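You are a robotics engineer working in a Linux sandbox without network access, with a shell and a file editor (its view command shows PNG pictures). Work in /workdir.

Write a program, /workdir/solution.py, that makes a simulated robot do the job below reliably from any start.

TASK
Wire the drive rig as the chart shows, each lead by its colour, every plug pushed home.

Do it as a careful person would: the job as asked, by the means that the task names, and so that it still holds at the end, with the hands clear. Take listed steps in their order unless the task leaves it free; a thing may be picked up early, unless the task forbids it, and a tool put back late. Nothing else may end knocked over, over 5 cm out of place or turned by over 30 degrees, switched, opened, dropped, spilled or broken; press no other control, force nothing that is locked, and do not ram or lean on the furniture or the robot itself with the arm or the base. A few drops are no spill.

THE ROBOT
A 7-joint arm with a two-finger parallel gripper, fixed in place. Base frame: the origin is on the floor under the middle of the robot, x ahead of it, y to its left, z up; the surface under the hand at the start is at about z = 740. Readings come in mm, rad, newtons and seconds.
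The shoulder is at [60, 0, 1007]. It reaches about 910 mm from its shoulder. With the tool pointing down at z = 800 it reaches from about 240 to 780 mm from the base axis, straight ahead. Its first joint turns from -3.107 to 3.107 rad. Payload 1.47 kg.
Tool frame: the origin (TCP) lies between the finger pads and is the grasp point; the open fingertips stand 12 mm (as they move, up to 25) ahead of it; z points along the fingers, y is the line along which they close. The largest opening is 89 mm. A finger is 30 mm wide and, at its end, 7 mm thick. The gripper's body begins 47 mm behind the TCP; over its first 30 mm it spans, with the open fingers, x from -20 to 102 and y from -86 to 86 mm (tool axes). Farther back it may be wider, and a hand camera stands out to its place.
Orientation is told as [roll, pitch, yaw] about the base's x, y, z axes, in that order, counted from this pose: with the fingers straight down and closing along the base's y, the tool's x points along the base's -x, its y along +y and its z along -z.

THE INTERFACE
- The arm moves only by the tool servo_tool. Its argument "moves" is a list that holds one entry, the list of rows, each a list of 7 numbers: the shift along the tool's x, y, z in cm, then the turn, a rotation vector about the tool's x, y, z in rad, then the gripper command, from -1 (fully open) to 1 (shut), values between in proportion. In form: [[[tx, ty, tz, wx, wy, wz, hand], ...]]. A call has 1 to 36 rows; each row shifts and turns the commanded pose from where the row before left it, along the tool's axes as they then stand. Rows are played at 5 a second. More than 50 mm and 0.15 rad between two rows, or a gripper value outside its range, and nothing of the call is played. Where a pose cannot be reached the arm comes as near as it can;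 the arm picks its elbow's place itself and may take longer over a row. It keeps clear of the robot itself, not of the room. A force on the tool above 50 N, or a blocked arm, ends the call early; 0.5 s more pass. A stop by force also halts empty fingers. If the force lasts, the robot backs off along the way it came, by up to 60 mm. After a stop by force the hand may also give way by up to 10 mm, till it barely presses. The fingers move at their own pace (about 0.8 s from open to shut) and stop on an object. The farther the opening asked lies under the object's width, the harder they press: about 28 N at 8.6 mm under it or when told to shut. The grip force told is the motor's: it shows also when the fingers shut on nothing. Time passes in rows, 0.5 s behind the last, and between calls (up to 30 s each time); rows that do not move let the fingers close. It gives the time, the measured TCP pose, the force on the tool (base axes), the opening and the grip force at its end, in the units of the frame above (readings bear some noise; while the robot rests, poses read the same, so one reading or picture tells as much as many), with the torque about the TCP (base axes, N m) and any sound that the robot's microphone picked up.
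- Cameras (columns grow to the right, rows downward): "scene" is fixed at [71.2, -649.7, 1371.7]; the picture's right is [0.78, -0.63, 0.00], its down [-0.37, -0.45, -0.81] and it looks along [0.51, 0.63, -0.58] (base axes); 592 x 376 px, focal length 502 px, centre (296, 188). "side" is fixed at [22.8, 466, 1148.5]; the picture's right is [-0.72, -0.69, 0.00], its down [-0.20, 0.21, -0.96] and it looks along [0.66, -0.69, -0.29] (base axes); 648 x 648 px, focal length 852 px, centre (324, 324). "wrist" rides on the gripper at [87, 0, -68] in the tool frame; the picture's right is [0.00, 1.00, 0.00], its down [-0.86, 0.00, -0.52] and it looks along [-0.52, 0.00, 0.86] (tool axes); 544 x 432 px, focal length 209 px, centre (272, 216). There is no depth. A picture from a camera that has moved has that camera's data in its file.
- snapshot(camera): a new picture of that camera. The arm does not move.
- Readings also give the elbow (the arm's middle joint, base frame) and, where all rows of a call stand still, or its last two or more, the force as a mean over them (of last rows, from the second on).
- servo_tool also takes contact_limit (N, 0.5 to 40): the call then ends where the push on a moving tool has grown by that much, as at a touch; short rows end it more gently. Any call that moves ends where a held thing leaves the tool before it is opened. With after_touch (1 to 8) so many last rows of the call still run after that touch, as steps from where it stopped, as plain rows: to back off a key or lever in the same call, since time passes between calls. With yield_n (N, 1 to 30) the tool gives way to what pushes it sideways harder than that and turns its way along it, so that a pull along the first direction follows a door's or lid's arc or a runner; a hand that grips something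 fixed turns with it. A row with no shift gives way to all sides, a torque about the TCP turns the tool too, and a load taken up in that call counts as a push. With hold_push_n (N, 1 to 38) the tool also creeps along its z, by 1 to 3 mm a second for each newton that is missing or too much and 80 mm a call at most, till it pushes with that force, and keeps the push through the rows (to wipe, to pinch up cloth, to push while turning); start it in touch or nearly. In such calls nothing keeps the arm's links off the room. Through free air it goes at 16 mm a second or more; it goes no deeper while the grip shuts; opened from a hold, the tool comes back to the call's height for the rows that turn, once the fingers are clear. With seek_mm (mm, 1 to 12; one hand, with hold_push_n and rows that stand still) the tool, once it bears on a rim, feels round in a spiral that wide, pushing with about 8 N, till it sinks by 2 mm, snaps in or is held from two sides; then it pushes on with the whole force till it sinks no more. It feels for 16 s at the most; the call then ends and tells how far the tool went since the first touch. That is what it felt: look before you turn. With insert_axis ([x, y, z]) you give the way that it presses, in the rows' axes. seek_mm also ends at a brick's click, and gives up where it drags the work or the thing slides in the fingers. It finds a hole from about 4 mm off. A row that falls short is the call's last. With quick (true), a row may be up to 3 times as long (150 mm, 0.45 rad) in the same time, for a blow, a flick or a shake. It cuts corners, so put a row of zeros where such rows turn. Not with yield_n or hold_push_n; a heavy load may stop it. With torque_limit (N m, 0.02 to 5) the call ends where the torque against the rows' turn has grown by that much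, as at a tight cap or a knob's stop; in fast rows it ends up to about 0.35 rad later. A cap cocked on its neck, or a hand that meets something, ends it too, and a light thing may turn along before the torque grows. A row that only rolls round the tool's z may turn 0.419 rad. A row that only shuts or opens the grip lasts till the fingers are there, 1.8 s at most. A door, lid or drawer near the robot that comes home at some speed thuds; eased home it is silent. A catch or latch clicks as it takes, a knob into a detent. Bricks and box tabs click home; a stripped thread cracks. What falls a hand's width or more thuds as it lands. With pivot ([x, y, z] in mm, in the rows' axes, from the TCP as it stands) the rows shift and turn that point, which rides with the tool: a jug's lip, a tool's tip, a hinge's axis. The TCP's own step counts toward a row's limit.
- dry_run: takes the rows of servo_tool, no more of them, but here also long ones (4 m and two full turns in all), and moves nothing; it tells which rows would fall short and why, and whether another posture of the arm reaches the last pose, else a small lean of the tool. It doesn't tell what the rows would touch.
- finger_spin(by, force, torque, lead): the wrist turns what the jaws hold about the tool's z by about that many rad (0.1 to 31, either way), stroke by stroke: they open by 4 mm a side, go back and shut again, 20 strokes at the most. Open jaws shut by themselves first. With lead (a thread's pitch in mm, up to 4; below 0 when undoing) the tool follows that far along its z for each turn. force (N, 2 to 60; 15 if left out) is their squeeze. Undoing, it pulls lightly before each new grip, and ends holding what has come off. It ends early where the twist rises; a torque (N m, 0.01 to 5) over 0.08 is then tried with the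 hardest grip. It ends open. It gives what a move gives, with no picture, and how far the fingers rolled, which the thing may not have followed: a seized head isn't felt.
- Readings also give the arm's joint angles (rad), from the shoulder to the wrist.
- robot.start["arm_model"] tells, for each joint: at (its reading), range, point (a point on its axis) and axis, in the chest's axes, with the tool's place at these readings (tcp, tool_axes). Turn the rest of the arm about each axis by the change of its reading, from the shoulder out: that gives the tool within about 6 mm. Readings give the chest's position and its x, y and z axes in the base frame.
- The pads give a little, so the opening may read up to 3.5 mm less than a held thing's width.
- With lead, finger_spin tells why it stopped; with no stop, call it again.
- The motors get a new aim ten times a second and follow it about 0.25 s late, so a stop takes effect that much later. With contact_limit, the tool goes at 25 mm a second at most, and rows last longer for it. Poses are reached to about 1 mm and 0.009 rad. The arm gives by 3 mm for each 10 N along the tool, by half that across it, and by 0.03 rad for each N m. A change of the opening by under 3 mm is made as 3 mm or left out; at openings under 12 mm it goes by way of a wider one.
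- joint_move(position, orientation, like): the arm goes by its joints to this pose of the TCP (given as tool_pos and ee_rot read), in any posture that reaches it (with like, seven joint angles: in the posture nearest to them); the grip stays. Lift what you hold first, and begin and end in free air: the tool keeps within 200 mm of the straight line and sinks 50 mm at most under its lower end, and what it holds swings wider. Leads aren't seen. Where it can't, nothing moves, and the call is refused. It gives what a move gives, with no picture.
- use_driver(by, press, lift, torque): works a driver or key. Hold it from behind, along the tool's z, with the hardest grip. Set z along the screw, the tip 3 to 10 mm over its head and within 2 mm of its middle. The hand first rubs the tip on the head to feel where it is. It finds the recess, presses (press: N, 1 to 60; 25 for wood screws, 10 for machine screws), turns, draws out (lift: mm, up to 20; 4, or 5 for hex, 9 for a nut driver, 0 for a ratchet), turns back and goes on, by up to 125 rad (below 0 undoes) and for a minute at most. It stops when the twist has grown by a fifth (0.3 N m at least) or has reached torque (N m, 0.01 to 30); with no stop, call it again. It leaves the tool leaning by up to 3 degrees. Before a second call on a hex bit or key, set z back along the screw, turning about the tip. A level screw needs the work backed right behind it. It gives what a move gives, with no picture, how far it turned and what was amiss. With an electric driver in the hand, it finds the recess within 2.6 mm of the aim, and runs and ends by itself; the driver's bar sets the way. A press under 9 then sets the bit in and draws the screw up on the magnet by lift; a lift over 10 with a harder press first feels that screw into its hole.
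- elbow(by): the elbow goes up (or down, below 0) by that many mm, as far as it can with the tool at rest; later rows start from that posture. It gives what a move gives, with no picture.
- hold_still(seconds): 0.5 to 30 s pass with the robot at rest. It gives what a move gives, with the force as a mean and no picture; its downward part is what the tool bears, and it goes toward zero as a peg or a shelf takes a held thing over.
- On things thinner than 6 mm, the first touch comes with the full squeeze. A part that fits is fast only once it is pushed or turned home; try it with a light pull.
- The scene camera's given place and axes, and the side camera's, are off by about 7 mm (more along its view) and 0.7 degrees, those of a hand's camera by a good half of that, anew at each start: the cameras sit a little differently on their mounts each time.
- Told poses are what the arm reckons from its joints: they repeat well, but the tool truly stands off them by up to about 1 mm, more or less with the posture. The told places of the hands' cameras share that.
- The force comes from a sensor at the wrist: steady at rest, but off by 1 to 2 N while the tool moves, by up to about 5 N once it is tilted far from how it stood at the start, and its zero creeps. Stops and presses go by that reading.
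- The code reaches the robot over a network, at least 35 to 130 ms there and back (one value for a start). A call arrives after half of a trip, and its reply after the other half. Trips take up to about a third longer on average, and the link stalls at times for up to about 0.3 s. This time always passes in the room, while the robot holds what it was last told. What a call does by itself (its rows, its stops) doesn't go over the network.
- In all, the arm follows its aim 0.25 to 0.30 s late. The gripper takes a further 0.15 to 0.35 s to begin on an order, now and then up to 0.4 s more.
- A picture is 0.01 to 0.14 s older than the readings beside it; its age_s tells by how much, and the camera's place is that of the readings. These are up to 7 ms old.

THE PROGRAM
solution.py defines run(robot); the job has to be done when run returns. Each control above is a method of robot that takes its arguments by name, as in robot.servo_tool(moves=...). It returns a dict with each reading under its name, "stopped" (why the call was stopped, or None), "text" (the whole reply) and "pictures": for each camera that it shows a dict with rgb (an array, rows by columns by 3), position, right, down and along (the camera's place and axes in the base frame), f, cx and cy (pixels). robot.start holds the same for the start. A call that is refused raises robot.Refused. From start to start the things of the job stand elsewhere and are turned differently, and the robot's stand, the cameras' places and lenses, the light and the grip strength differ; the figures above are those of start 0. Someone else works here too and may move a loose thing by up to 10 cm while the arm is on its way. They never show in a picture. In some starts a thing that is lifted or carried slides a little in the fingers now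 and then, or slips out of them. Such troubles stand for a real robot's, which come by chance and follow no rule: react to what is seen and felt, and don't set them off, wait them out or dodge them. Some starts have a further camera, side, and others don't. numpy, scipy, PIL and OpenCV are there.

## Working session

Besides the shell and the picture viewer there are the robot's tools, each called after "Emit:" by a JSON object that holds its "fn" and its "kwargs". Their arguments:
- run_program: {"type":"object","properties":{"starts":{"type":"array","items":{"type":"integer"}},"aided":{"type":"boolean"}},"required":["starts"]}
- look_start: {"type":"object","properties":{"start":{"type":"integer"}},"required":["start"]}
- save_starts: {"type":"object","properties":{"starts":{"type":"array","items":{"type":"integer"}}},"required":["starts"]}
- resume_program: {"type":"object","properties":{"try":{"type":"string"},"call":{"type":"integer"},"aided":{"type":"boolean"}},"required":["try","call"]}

Start 0 reads:
clock: 0.0
tool_pos: [443.2, -133.1, 1039.8]
ee_rot: [0.0, 0.0, -0.002]
contact_force: [0.0, 0.0, 0.0]
torque: [0.0, 0.0, 0.0]
gripper_width: 88.8
grip_force: 0.0
joint angles: [-0.778, -0.271, 0.391, 2.089, 0.106, 1.306, 2.714]
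elbow: [51.0, 35.8, 1301.9]
chest position: [-0.2, -0.1, 1007.0]
chest axes: [[1.0, -0.0002, 0.0], [0.0002, 1.0, 0.0], [0.0, 0.0, 1.0]]
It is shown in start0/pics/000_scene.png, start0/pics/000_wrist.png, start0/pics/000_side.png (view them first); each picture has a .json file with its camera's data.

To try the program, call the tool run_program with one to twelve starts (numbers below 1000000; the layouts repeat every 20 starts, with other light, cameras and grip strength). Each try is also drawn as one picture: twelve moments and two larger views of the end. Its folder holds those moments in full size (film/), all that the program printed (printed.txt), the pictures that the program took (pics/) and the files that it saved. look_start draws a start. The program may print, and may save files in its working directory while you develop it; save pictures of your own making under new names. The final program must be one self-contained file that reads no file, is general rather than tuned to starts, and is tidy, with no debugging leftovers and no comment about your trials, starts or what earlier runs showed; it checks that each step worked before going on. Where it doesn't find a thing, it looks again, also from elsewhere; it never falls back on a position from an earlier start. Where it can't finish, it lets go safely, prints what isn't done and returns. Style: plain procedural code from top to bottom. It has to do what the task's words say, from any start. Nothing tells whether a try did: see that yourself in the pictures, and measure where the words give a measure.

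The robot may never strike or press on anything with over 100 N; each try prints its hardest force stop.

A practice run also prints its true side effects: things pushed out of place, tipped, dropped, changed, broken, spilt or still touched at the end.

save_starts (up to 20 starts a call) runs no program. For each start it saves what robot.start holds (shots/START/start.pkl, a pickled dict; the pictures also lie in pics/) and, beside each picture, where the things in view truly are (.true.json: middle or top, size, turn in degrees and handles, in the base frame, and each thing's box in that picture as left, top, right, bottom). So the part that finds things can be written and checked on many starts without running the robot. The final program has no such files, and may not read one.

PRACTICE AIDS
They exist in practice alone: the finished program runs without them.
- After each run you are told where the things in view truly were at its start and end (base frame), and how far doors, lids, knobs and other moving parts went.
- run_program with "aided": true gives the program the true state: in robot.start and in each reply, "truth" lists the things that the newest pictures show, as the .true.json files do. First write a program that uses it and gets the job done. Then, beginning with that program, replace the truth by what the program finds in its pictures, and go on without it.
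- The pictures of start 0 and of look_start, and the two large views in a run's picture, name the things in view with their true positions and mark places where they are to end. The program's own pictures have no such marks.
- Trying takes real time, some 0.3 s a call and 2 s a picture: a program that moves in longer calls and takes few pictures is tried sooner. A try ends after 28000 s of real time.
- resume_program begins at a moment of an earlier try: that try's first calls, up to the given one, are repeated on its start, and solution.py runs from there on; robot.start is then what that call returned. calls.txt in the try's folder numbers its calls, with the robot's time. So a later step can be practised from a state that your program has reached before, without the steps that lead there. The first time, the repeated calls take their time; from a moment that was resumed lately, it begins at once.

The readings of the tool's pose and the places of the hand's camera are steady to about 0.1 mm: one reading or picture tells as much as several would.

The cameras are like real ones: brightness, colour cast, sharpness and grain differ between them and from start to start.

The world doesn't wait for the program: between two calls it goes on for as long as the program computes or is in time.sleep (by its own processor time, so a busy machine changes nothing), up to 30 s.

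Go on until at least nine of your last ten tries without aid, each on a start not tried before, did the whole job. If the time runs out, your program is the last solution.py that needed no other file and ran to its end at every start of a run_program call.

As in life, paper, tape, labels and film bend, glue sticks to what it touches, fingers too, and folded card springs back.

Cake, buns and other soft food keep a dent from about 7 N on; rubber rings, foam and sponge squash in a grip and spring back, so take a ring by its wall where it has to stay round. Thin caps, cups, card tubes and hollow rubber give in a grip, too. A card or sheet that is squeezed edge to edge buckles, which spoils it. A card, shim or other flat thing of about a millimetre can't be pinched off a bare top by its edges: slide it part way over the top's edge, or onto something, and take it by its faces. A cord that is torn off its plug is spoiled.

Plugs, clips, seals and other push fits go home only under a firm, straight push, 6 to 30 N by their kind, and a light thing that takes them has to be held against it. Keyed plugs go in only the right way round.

```bash
cd /workdir; ls -laR . | head -50; for f in start0/pics/*.json; do echo $f; cat $f; echo; done; nproc; free -g; python3 -V; pip list 2>/dev/null | head -80
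```

```text
.:
total 16
drwxr-xr-x  4 agent agent 4096 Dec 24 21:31 .
drwxr-xr-x 22 root  root  4096 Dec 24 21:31 ..
drwxr-xr-x  2 agent agent 4096 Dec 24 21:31 pics
drwxr-xr-x  3 agent agent 4096 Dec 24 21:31 start0

./pics:
total 8
drwxr-xr-x 2 agent agent 4096 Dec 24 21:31 .
drwxr-xr-x 4 agent agent 4096 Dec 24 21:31 ..

./start0:
total 12
drwxr-xr-x 3 agent agent 4096 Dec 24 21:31 .
drwxr-xr-x 4 agent agent 4096 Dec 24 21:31 ..
drwxr-xr-x 2 agent agent 4096 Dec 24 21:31 pics

./start0/pics:
total 1440
drwxr-xr-x 2 agent agent   4096 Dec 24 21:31 .
drwxr-xr-x 3 agent agent   4096 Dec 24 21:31 ..
-rw-r--r-- 1 agent agent    196 Jan  1  1970 000_scene.json
-rw-r--r-- 1 agent agent 415632 Jan  1  1970 000_scene.png
-rw-r--r-- 1 agent agent    194 Jan  1  1970 000_side.json
-rw-r--r-- 1 agent agent 692138 Jan  1  1970 000_side.png
-rw-r--r-- 1 agent agent    194 Jan  1  1970 000_wrist.json
-rw-r--r-- 1 agent agent 341214 Jan  1  1970 000_wrist.png
start0/pics/000_scene.json
{"position": [71.2, -649.7, 1371.7], "right": [0.7767, -0.6299, 0.0], "down": [-0.3677, -0.4534, -0.8119], "along": [0.5114, 0.6306, -0.5837], "f": 502.2, "cx": 296.0, "cy": 188.0, "age_s": 0.032}
start0/pics/000_side.json
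{"position": [22.8, 466.0, 1148.5], "right": [-0.719, -0.695, 0.0], "down": [-0.2026, 0.2095, -0.9566], "along": [0.6649, -0.6878, -0.2914], "f": 851.6, "cx": 324.0, "cy": 324.0, "age_s": 0.038}
start0/pics/000_wrist.json
{"position": [356.0, -133.0, 1108.1], "right": [0.0008, 1.0, 0.0011], "down": [0.8552, -0.0013, 0.5184], "along": [0.5184, 0.0005, -0.8552], "f": 209.2, "cx": 272.0, "cy": 216.0, "age_s": 0.033}
2
               total        used        free      shared  buff/cache   available
Mem:               3           0           3           0           0           3
Swap:              0           0           0
Python 3.13.15
```

View /workdir/start0/pics/000_scene.png

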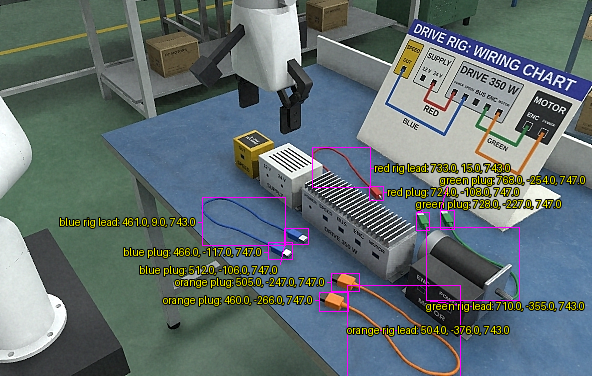

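View /workdir/start0/pics/000_wrist.png

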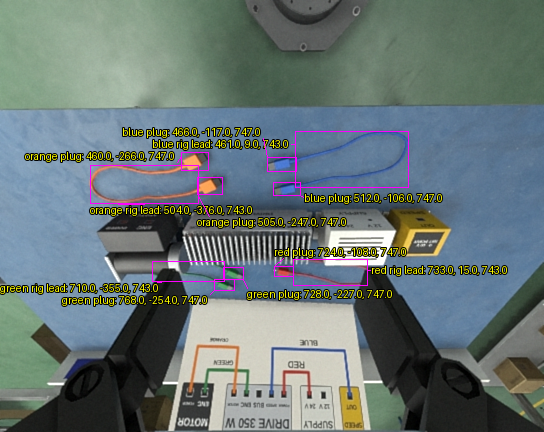

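View /workdir/start0/pics/000_side.png

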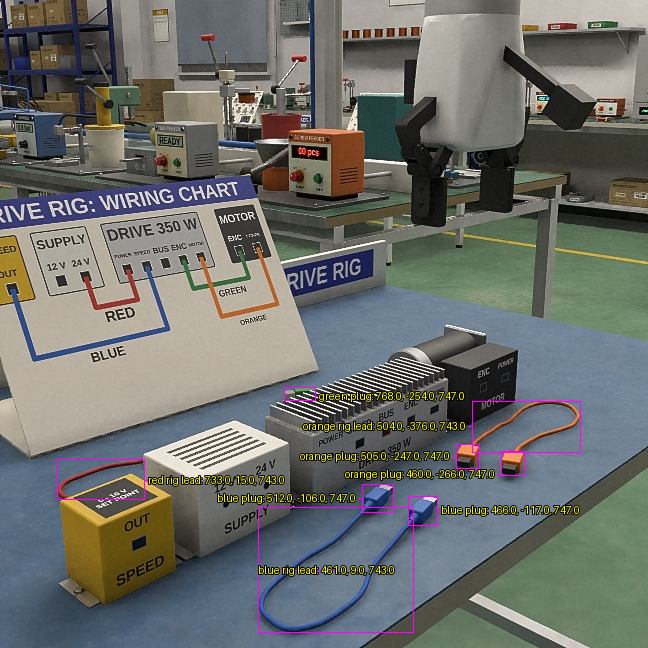

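Emit:
{"fn": "save_starts", "kwargs": {"starts": [0,1,2,3,4,5,6,7,8,9,10,11,12,13,14,15,16,17,18,19]}}

```text
shots/0: start.pkl, pics/000_scene.true.json, pics/000_wrist.true.json, pics/000_side.true.json
shots/1: start.pkl, pics/000_scene.true.json, pics/000_wrist.true.json, pics/000_side.true.json
shots/2: start.pkl, pics/000_scene.true.json, pics/000_wrist.true.json, pics/000_side.true.json
shots/3: start.pkl, pics/000_scene.true.json, pics/000_wrist.true.json, pics/000_side.true.json
shots/4: start.pkl, pics/000_scene.true.json, pics/000_wrist.true.json, pics/000_side.true.json
shots/5: start.pkl, pics/000_scene.true.json, pics/000_wrist.true.json, pics/000_side.true.json
shots/6: start.pkl, pics/000_scene.true.json, pics/000_wrist.true.json, pics/000_side.true.json
shots/7: start.pkl, pics/000_scene.true.json, pics/000_wrist.true.json, pics/000_side.true.json
shots/8: start.pkl, pics/000_scene.true.json, pics/000_wrist.true.json, pics/000_side.true.json
shots/9: start.pkl, pics/000_scene.true.json, pics/000_wrist.true.json, pics/000_side.true.json
shots/10: start.pkl, pics/000_scene.true.json, pics/000_wrist.true.json, pics/000_side.true.json
shots/11: start.pkl, pics/000_scene.true.json, pics/000_wrist.true.json, pics/000_side.true.json
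shots/12: start.pkl, pics/000_scene.true.json, pics/000_wrist.true.json, pics/000_side.true.json
shots/13: start.pkl, pics/000_scene.true.json, pics/000_wrist.true.json, pics/000_side.true.json
shots/14: start.pkl, pics/000_scene.true.json, pics/000_wrist.true.json, pics/000_side.true.json
shots/15: start.pkl, pics/000_scene.true.json, pics/000_wrist.true.json, pics/000_side.true.json
shots/16: start.pkl, pics/000_scene.true.json, pics/000_wrist.true.json, pics/000_side.true.json
shots/17: start.pkl, pics/000_scene.true.json, pics/000_wrist.true.json, pics/000_side.true.json
shots/18: start.pkl, pics/000_scene.true.json, pics/000_wrist.true.json, pics/000_side.true.json
shots/19: start.pkl, pics/000_scene.true.json, pics/000_wrist.true.json, pics/000_side.true.json
```

```bash
cd /workdir; ls shots/0 shots/0/pics; cat shots/0/pics/000_scene.true.json; echo; cat shots/0/pics/000_wrist.true.json; echo; python3 -c "
import pickle
s=pickle.load(open('shots/0/start.pkl','rb'))
for k,v in s.items():
    if k=='pictures':
        for c,p in v.items(): print(c,{a:(b if a!='rgb' else b.shape) for a,b in p.items()})
    else: print(k,v)
import cv2,scipy,numpy,PIL
print(cv2.__version__,scipy.__version__,numpy.__version__,PIL.__version__)
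"; fc-list | head; which gcc g++ cc
```

```text
shots/0:
pics
start.pkl

shots/0/pics:
000_scene.json
000_scene.png
000_scene.true.json
000_side.json
000_side.png
000_side.true.json
000_wrist.json
000_wrist.png
000_wrist.true.json
{"time_s": 0.0, "things": [{"name": "blue rig lead", "centre": [461.0, 9.0, 743.0], "corners": [[507.0, -84.0, 747.0], [464.0, 88.0, 742.0], [425.0, 82.0, 742.0], [460.0, -95.0, 747.0]], "top_z": 747.0, "box": [202, 197, 285, 245]}, {"name": "blue plug", "centre": [466.0, -117.0, 747.0], "size": [15.0, 14.0, 49.0], "yaw": -167.0, "tilt": 90, "foot_top_z": [740.0, 754.0], "box": [268, 242, 292, 259]}, {"name": "blue plug", "centre": [512.0, -106.0, 747.0], "size": [15.0, 14.0, 49.0], "yaw": -167.0, "tilt": 90, "foot_top_z": [740.0, 754.0], "box": [284, 228, 308, 244]}, {"name": "red rig lead", "centre": [733.0, 15.0, 743.0], "corners": [[772.0, 88.0, 742.0], [726.0, 94.0, 742.0], [683.0, -75.0, 747.0], [729.0, -88.0, 747.0]], "top_z": 747.0, "box": [312, 147, 370, 187]}, {"name": "red plug", "centre": [724.0, -108.0, 747.0], "size": [15.0, 14.0, 46.0], "yaw": 165.0, "tilt": 90, "foot_top_z": [740.0, 754.0], "box": [369, 186, 383, 200]}, {"name": "green rig lead", "centre": [710.0, -355.0, 743.0], "corners": [[755.0, -273.0, 747.0], [715.0, -246.0, 747.0], [681.0, -435.0, 742.0], [719.0, -435.0, 742.0]], "top_z": 747.0, "box": [426, 227, 519, 300]}, {"name": "green plug", "centre": [728.0, -227.0, 747.0], "size": [15.0, 14.0, 49.0], "yaw": -34.0, "tilt": 90, "foot_top_z": [740.0, 754.0], "box": [416, 212, 429, 230]}, {"name": "green plug", "centre": [768.0, -254.0, 747.0], "size": [15.0, 14.0, 49.0], "yaw": -34.0, "tilt": 90, "foot_top_z": [740.0, 754.0], "box": [440, 210, 454, 229]}, {"name": "orange rig lead", "centre": [504.0, -376.0, 743.0],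 "corners": [[529.0, -455.0, 742.0], [513.0, -268.0, 747.0], [469.0, -287.0, 747.0], [494.0, -460.0, 742.0]], "top_z": 747.0, "box": [347, 285, 460, 376]}, {"name": "orange plug", "centre": [460.0, -266.0, 747.0], "size": [20.0, 14.0, 48.0], "yaw": 23.0, "tilt": 90, "foot_top_z": [740.0, 754.0], "box": [319, 292, 348, 311]}, {"name": "orange plug", "centre": [505.0, -247.0, 747.0], "size": [20.0, 14.0, 48.0], "yaw": 23.0, "tilt": 90, "foot_top_z": [740.0, 754.0], "box": [331, 273, 359, 291]}]}
{"time_s": 0.0, "things": [{"name": "blue rig lead", "centre": [461.0, 9.0, 743.0], "corners": [[507.0, -84.0, 747.0], [464.0, 88.0, 742.0], [425.0, 82.0, 742.0], [460.0, -95.0, 747.0]], "top_z": 747.0, "box": [295, 131, 408, 187]}, {"name": "blue plug", "centre": [466.0, -117.0, 747.0], "size": [15.0, 14.0, 49.0], "yaw": -167.0, "tilt": 90, "foot_top_z": [740.0, 754.0], "box": [267, 157, 296, 171]}, {"name": "blue plug", "centre": [512.0, -106.0, 747.0], "size": [15.0, 14.0, 49.0], "yaw": -167.0, "tilt": 90, "foot_top_z": [740.0, 754.0], "box": [273, 182, 300, 195]}, {"name": "red rig lead", "centre": [733.0, 15.0, 743.0], "corners": [[772.0, 88.0, 742.0], [726.0, 94.0, 742.0], [683.0, -75.0, 747.0], [729.0, -88.0, 747.0]], "top_z": 747.0, "box": [293, 259, 367, 285]}, {"name": "red plug", "centre": [724.0, -108.0, 747.0], "size": [15.0, 14.0, 46.0], "yaw": 165.0, "tilt": 90, "foot_top_z": [740.0, 754.0], "box": [274, 266, 293, 276]}, {"name": "green rig lead", "centre": [710.0, -355.0, 743.0], "corners": [[755.0, -273.0, 747.0], [715.0, -246.0, 747.0], [681.0, -435.0, 742.0], [719.0, -435.0, 742.0]], "top_z": 747.0, "box": [152, 261, 224, 281]}, {"name": "green plug", "centre": [728.0, -227.0, 747.0], "size": [15.0, 14.0, 49.0], "yaw": -34.0, "tilt": 90, "foot_top_z": [740.0, 754.0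], "box": [223, 267, 243, 279]}, {"name": "green plug", "centre": [768.0, -254.0, 747.0], "size": [15.0, 14.0, 49.0], "yaw": -34.0, "tilt": 90, "foot_top_z": [740.0, 754.0], "box": [214, 279, 234, 290]}, {"name": "orange rig lead", "centre": [504.0, -376.0, 743.0], "corners": [[529.0, -455.0, 742.0], [513.0, -268.0, 747.0], [469.0, -287.0, 747.0], [494.0, -460.0, 742.0]], "top_z": 747.0, "box": [90, 165, 198, 203]}, {"name": "orange plug", "centre": [460.0, -266.0, 747.0], "size": [20.0, 14.0, 48.0], "yaw": 23.0, "tilt": 90, "foot_top_z": [740.0, 754.0], "box": [181, 152, 208, 170]}, {"name": "orange plug", "centre": [505.0, -247.0, 747.0], "size": [20.0, 14.0, 48.0], "yaw": 23.0, "tilt": 90, "foot_top_z": [740.0, 754.0], "box": [197, 177, 222, 194]}]}
stopped None
text clock: 0.0
tool_pos: [443.2, -133.1, 1039.8]
ee_rot: [0.0, 0.0, -0.002]
contact_force: [0.0, 0.0, 0.0]
torque: [0.0, 0.0, 0.0]
gripper_width: 88.8
grip_force: 0.0
joint angles: [-0.778, -0.271, 0.391, 2.089, 0.106, 1.306, 2.714]
elbow: [51.0, 35.8, 1301.9]
chest position: [-0.2, -0.1, 1007.0]
chest axes: [[1.0, -0.0002, 0.0], [0.0002, 1.0, 0.0], [0.0, 0.0, 1.0]]
clock 0.0
tool_pos [443.2, -133.1, 1039.8]
ee_rot [0.0, 0.0, -0.002]
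contact_force [0.0, 0.0, 0.0]
torque [0.0, 0.0, 0.0]
gripper_width 88.8
grip_force 0.0
joint angles [-0.778, -0.271, 0.391, 2.089, 0.106, 1.306, 2.714]
elbow [51.0, 35.8, 1301.9]
chest position [-0.2, -0.1, 1007.0]
chest axes [[1.0, -0.0002, 0.0], [0.0002, 1.0, 0.0], [0.0, 0.0, 1.0]]
scene {'position': array([  71.2, -649.7, 1371.7]), 'right': array([ 0.7767, -0.6299,  0.    ]), 'down': array([-0.3677, -0.4534, -0.8119]), 'along': array([ 0.5114,  0.6306, -0.5837]), 'f': 502.2, 'cx': 296.0, 'cy': 188.0, 'age_s': 0.032, 'rgb': (376, 592, 3)}
wrist {'position': array([ 356. , -133. , 1108.1]), 'right': array([8.0e-04, 1.0e+00, 1.1e-03]), 'down': array([ 0.8552, -0.0013,  0.5184]), 'along': array([ 5.184e-01,  5.000e-04, -8.552e-01]), 'f': 209.2, 'cx': 272.0, 'cy': 216.0, 'age_s': 0.033, 'rgb': (432, 544, 3)}
side {'position': array([  22.8,  466. , 1148.5]), 'right': array([-0.719, -0.695,  0.   ]), 'down': array([-0.2026,  0.2095, -0.9566]), 'along': array([ 0.6649, -0.6878, -0.2914]), 'f': 851.6, 'cx': 324.0, 'cy': 324.0, 'age_s': 0.038, 'rgb': (648, 648, 3)}
arm_model {'at': [-0.77824, -0.27105, 0.39095, 2.08916, 0.10699, 1.30498, 2.71416], 'range': [[-3.05433, 3.05433], [-2.02458, 2.05949], [-3.05433, 3.05433], [-0.05236, 3.15905], [-3.05433, 3.05433], [-1.65806, 3.10669], [-3.05433, 3.05433]], 'point': [[60.0, 0.0, 0.0], [60.0, 0.0, 0.0], [4.1, 55.1, 282.3], [51.5, 36.5, 295.3], [374.0, -101.6, 279.8], [374.0, -101.6, 279.8], [443.2, -133.1, 182.8]], 'axis': [[0.0, 0.0, 1.0], [0.702, 0.7122, 0.0], [-0.1907, 0.1879, 0.9635], [0.3875, 0.9162, -0.102], [0.8779, -0.4005, -0.2624], [0.4153, 0.9097, 0.001], [0.0006, 0.0008, -1.0]], 'slides': [False, False, False, False, False, False, False], 'tcp': [443.3, -133.0, 33.0], 'tool_axes': [[-1.0, 0.0008, -0.0006], [0.0008, 1.0,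 0.0008], [0.0006, 0.0008, -1.0]]}
4.12.0 1.16.1 2.3.5 12.3.0bash: fc-list: command not found
which: no gcc in (/usr/local/sbin:/usr/local/bin:/usr/sbin:/usr/bin:/sbin:/bin)
which: no g++ in (/usr/local/sbin:/usr/local/bin:/usr/sbin:/usr/bin:/sbin:/bin)
which: no cc in (/usr/local/sbin:/usr/local/bin:/usr/sbin:/usr/bin:/sbin:/bin)
```

```bash
cd /workdir; mkdir -p dev v; cat > dev/mont.py <<'E'
import pickle,cv2,numpy as np,json
S=[pickle.load(open(f'shots/{i}/start.pkl','rb')) for i in range(20)]
for i,s in enumerate(S):
    print(i,s['tool_pos'],s['ee_rot'],s['chest position'],{c:(p['rgb'].shape[:2],p['f']) for c,p in s['pictures'].items()}, s['pictures']['scene']['position'])
for cam in ['scene','wrist','side']:
  for g in range(4):
    ims=[]
    for i in range(g*6,min(20,g*6+6)):
        im=S[i]['pictures'][cam]['rgb'][:,:,::-1].copy()
        c=np.zeros((650 if cam=='side' else 490,660,3),np.uint8); h,w=im.shape[:2]; h=min(h,c.shape[0]);w=min(w,660); c[:h,:w]=im[:h,:w]
        cv2.putText(c,str(i),(5,25),0,0.9,(0,255,255),2); ims.append(c)
    while len(ims)<6: ims.append(ims[0]*0)
    cv2.imwrite(f'v/m_{cam}{g}.png',np.vstack([np.hstack(ims[:3]),np.hstack(ims[3:])]))
E
python3 dev/mont.py
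```

```text
0 [443.2, -133.1, 1039.8] [0.0, 0.0, -0.002] [-0.2, -0.1, 1007.0] {'scene': ((376, 592), 502.2), 'wrist': ((432, 544), 209.2), 'side': ((648, 648), 851.6)} [  71.2 -649.7 1371.7]
1 [376.4, 107.0, 1064.2] [-0.002, 0.0, -0.002] [-0.0, 0.1, 1007.0] {'scene': ((376, 592), 516.5), 'wrist': ((432, 544), 209.2), 'side': ((648, 648), 890.2)} [  77.3 -736.2 1403.8]
2 [479.6, 232.6, 1120.0] [0.0, 0.0, 0.0] [-0.0, 0.2, 1006.8] {'scene': ((376, 592), 480.2), 'wrist': ((432, 544), 209.2), 'side': ((648, 648), 838.4)} [ -83.4 -580.9 1421.5]
3 [380.5, -248.0, 1072.1] [0.002, 0.004, 0.005] [0.0, -0.1, 1007.1] {'scene': ((376, 592), 516.5), 'wrist': ((432, 544), 209.2), 'side': ((648, 648), 890.2)} [ 109.9  694.1 1251.2]
4 [479.4, -222.9, 1119.3] [-0.002, -0.002, -0.002] [-0.1, 0.2, 1007.2] {'scene': ((376, 592), 516.5), 'wrist': ((432, 544), 209.2), 'side': ((648, 648), 637.0)} [  55.2  370.3 1419.1]
5 [409.5, -215.8, 1041.7] [0.0, 0.0, 0.0] [-0.2, 0.0, 1006.9] {'scene': ((376, 592), 476.9), 'wrist': ((432, 544), 209.2), 'side': ((648, 648), 890.2)} [ 258.1  426.7 1495.8]
6 [214.8, -314.9, 1058.8] [0.002, -0.002, 0.0] [0.0, -0.1, 1006.9] {'scene': ((376, 592), 516.5), 'wrist': ((432, 544), 209.2), 'side': ((648, 648), 890.2)} [  67.9  458.7 1530.4]
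7 [528.7, -75.3, 1031.2] [0.0, 0.0, 0.0] [-0.0, 0.2, 1007.0] {'scene': ((376, 592), 512.6), 'wrist': ((432, 544), 209.2), 'side': ((648, 648), 890.2)} [ -31.2 -487.7 1628.6]
8 [393.4, -243.7, 1052.3] [0.0, 0.0, 0.0] [0.2, -0.0, 1007.0] {'scene': ((376, 592), 492.1), 'wrist': ((432, 544), 209.2), 'side': ((648, 648), 818.2)} [ 178.9 -722.9 1362.1]
9 [389.2, 250.4, 1090.3] [0.0, 0.0, 0.0] [-0.0, 0.0, 1007.0] {'scene': ((376, 592), 514.1), 'wrist': ((432, 544), 209.2), 'side': ((648, 648), 652.8)} [-132.4 -524.3 1399. ]
10 [271.3, -250.5, 1076.9] [0.0, -0.002, 0.0] [0.1, 0.0, 1006.9] {'scene': ((376, 592), 516.5), 'wrist': ((432, 544), 209.2), 'side': ((648, 648), 641.0)} [ 238.9 -806.8 1129.1]
11 [370.3, 121.3, 1121.8] [0.0, 0.0, 0.0] [-0.1, -0.1, 1007.0] {'scene': ((376, 592), 405.3), 'wrist': ((432, 544), 209.2), 'side': ((648, 648), 890.2)} [  69.5 -681.1 1483.4]
12 [450.8, 59.5, 1070.1] [0.0, 0.0, 0.002] [-0.1, 0.1, 1007.1] {'scene': ((376, 592), 516.5), 'wrist': ((432, 544), 209.2), 'side': ((648, 648), 738.8)} [ -46.8 -762.7 1144. ]
13 [390.2, -34.4, 1098.0] [0.0, 0.0, 0.0] [-0.1, 0.1, 1007.0] {'scene': ((376, 592), 516.5), 'wrist': ((432, 544), 209.2), 'side': ((648, 648), 614.8)} [   8.7  495.9 1432.9]
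14 [475.7, -32.0, 1058.2] [0.0, 0.0, -0.002] [-0.1, 0.1, 1006.9] {'scene': ((376, 592), 516.5), 'wrist': ((432, 544), 209.2), 'side': ((648, 648), 819.2)} [ -40.3  491.6 1351.5]
15 [390.8, 25.5, 1060.6] [0.0, 0.0, -0.002] [0.1, 0.1, 1007.0] {'scene': ((376, 592), 464.2), 'wrist': ((432, 544), 209.2), 'side': ((648, 648), 588.8)} [ 138.5 -528.1 1477. ]
16 [387.9, 75.1, 1085.1] [0.002, 0.004, 0.002] [0.2, 0.1, 1007.0] {'scene': ((376, 592), 516.5), 'wrist': ((432, 544), 209.2), 'side': ((648, 648), 890.2)} [ -55.2  535.5 1262.2]
17 [370.0, 345.1, 1020.9] [0.0, 0.0, 0.0] [0.0, -0.1, 1007.1] {'scene': ((376, 592), 503.4), 'wrist': ((432, 544), 209.2), 'side': ((648, 648), 890.2)} [  45.7 -506.8 1381. ]
18 [301.6, -370.8, 1069.6] [0.002, 0.0, 0.0] [-0.0, 0.1, 1007.1] {'scene': ((376, 592), 506.6), 'wrist': ((432, 544), 209.2), 'side': ((648, 648), 656.2)} [  50.5  440.9 1352.2]
19 [164.7, -331.6, 1027.9] [-0.002, -0.002, 0.0] [0.0, 0.1, 1007.1] {'scene': ((376, 592), 516.5), 'wrist': ((432, 544), 209.2), 'side': ((648, 648), 851.3)} [  38.1  349.4 1468.2]
```

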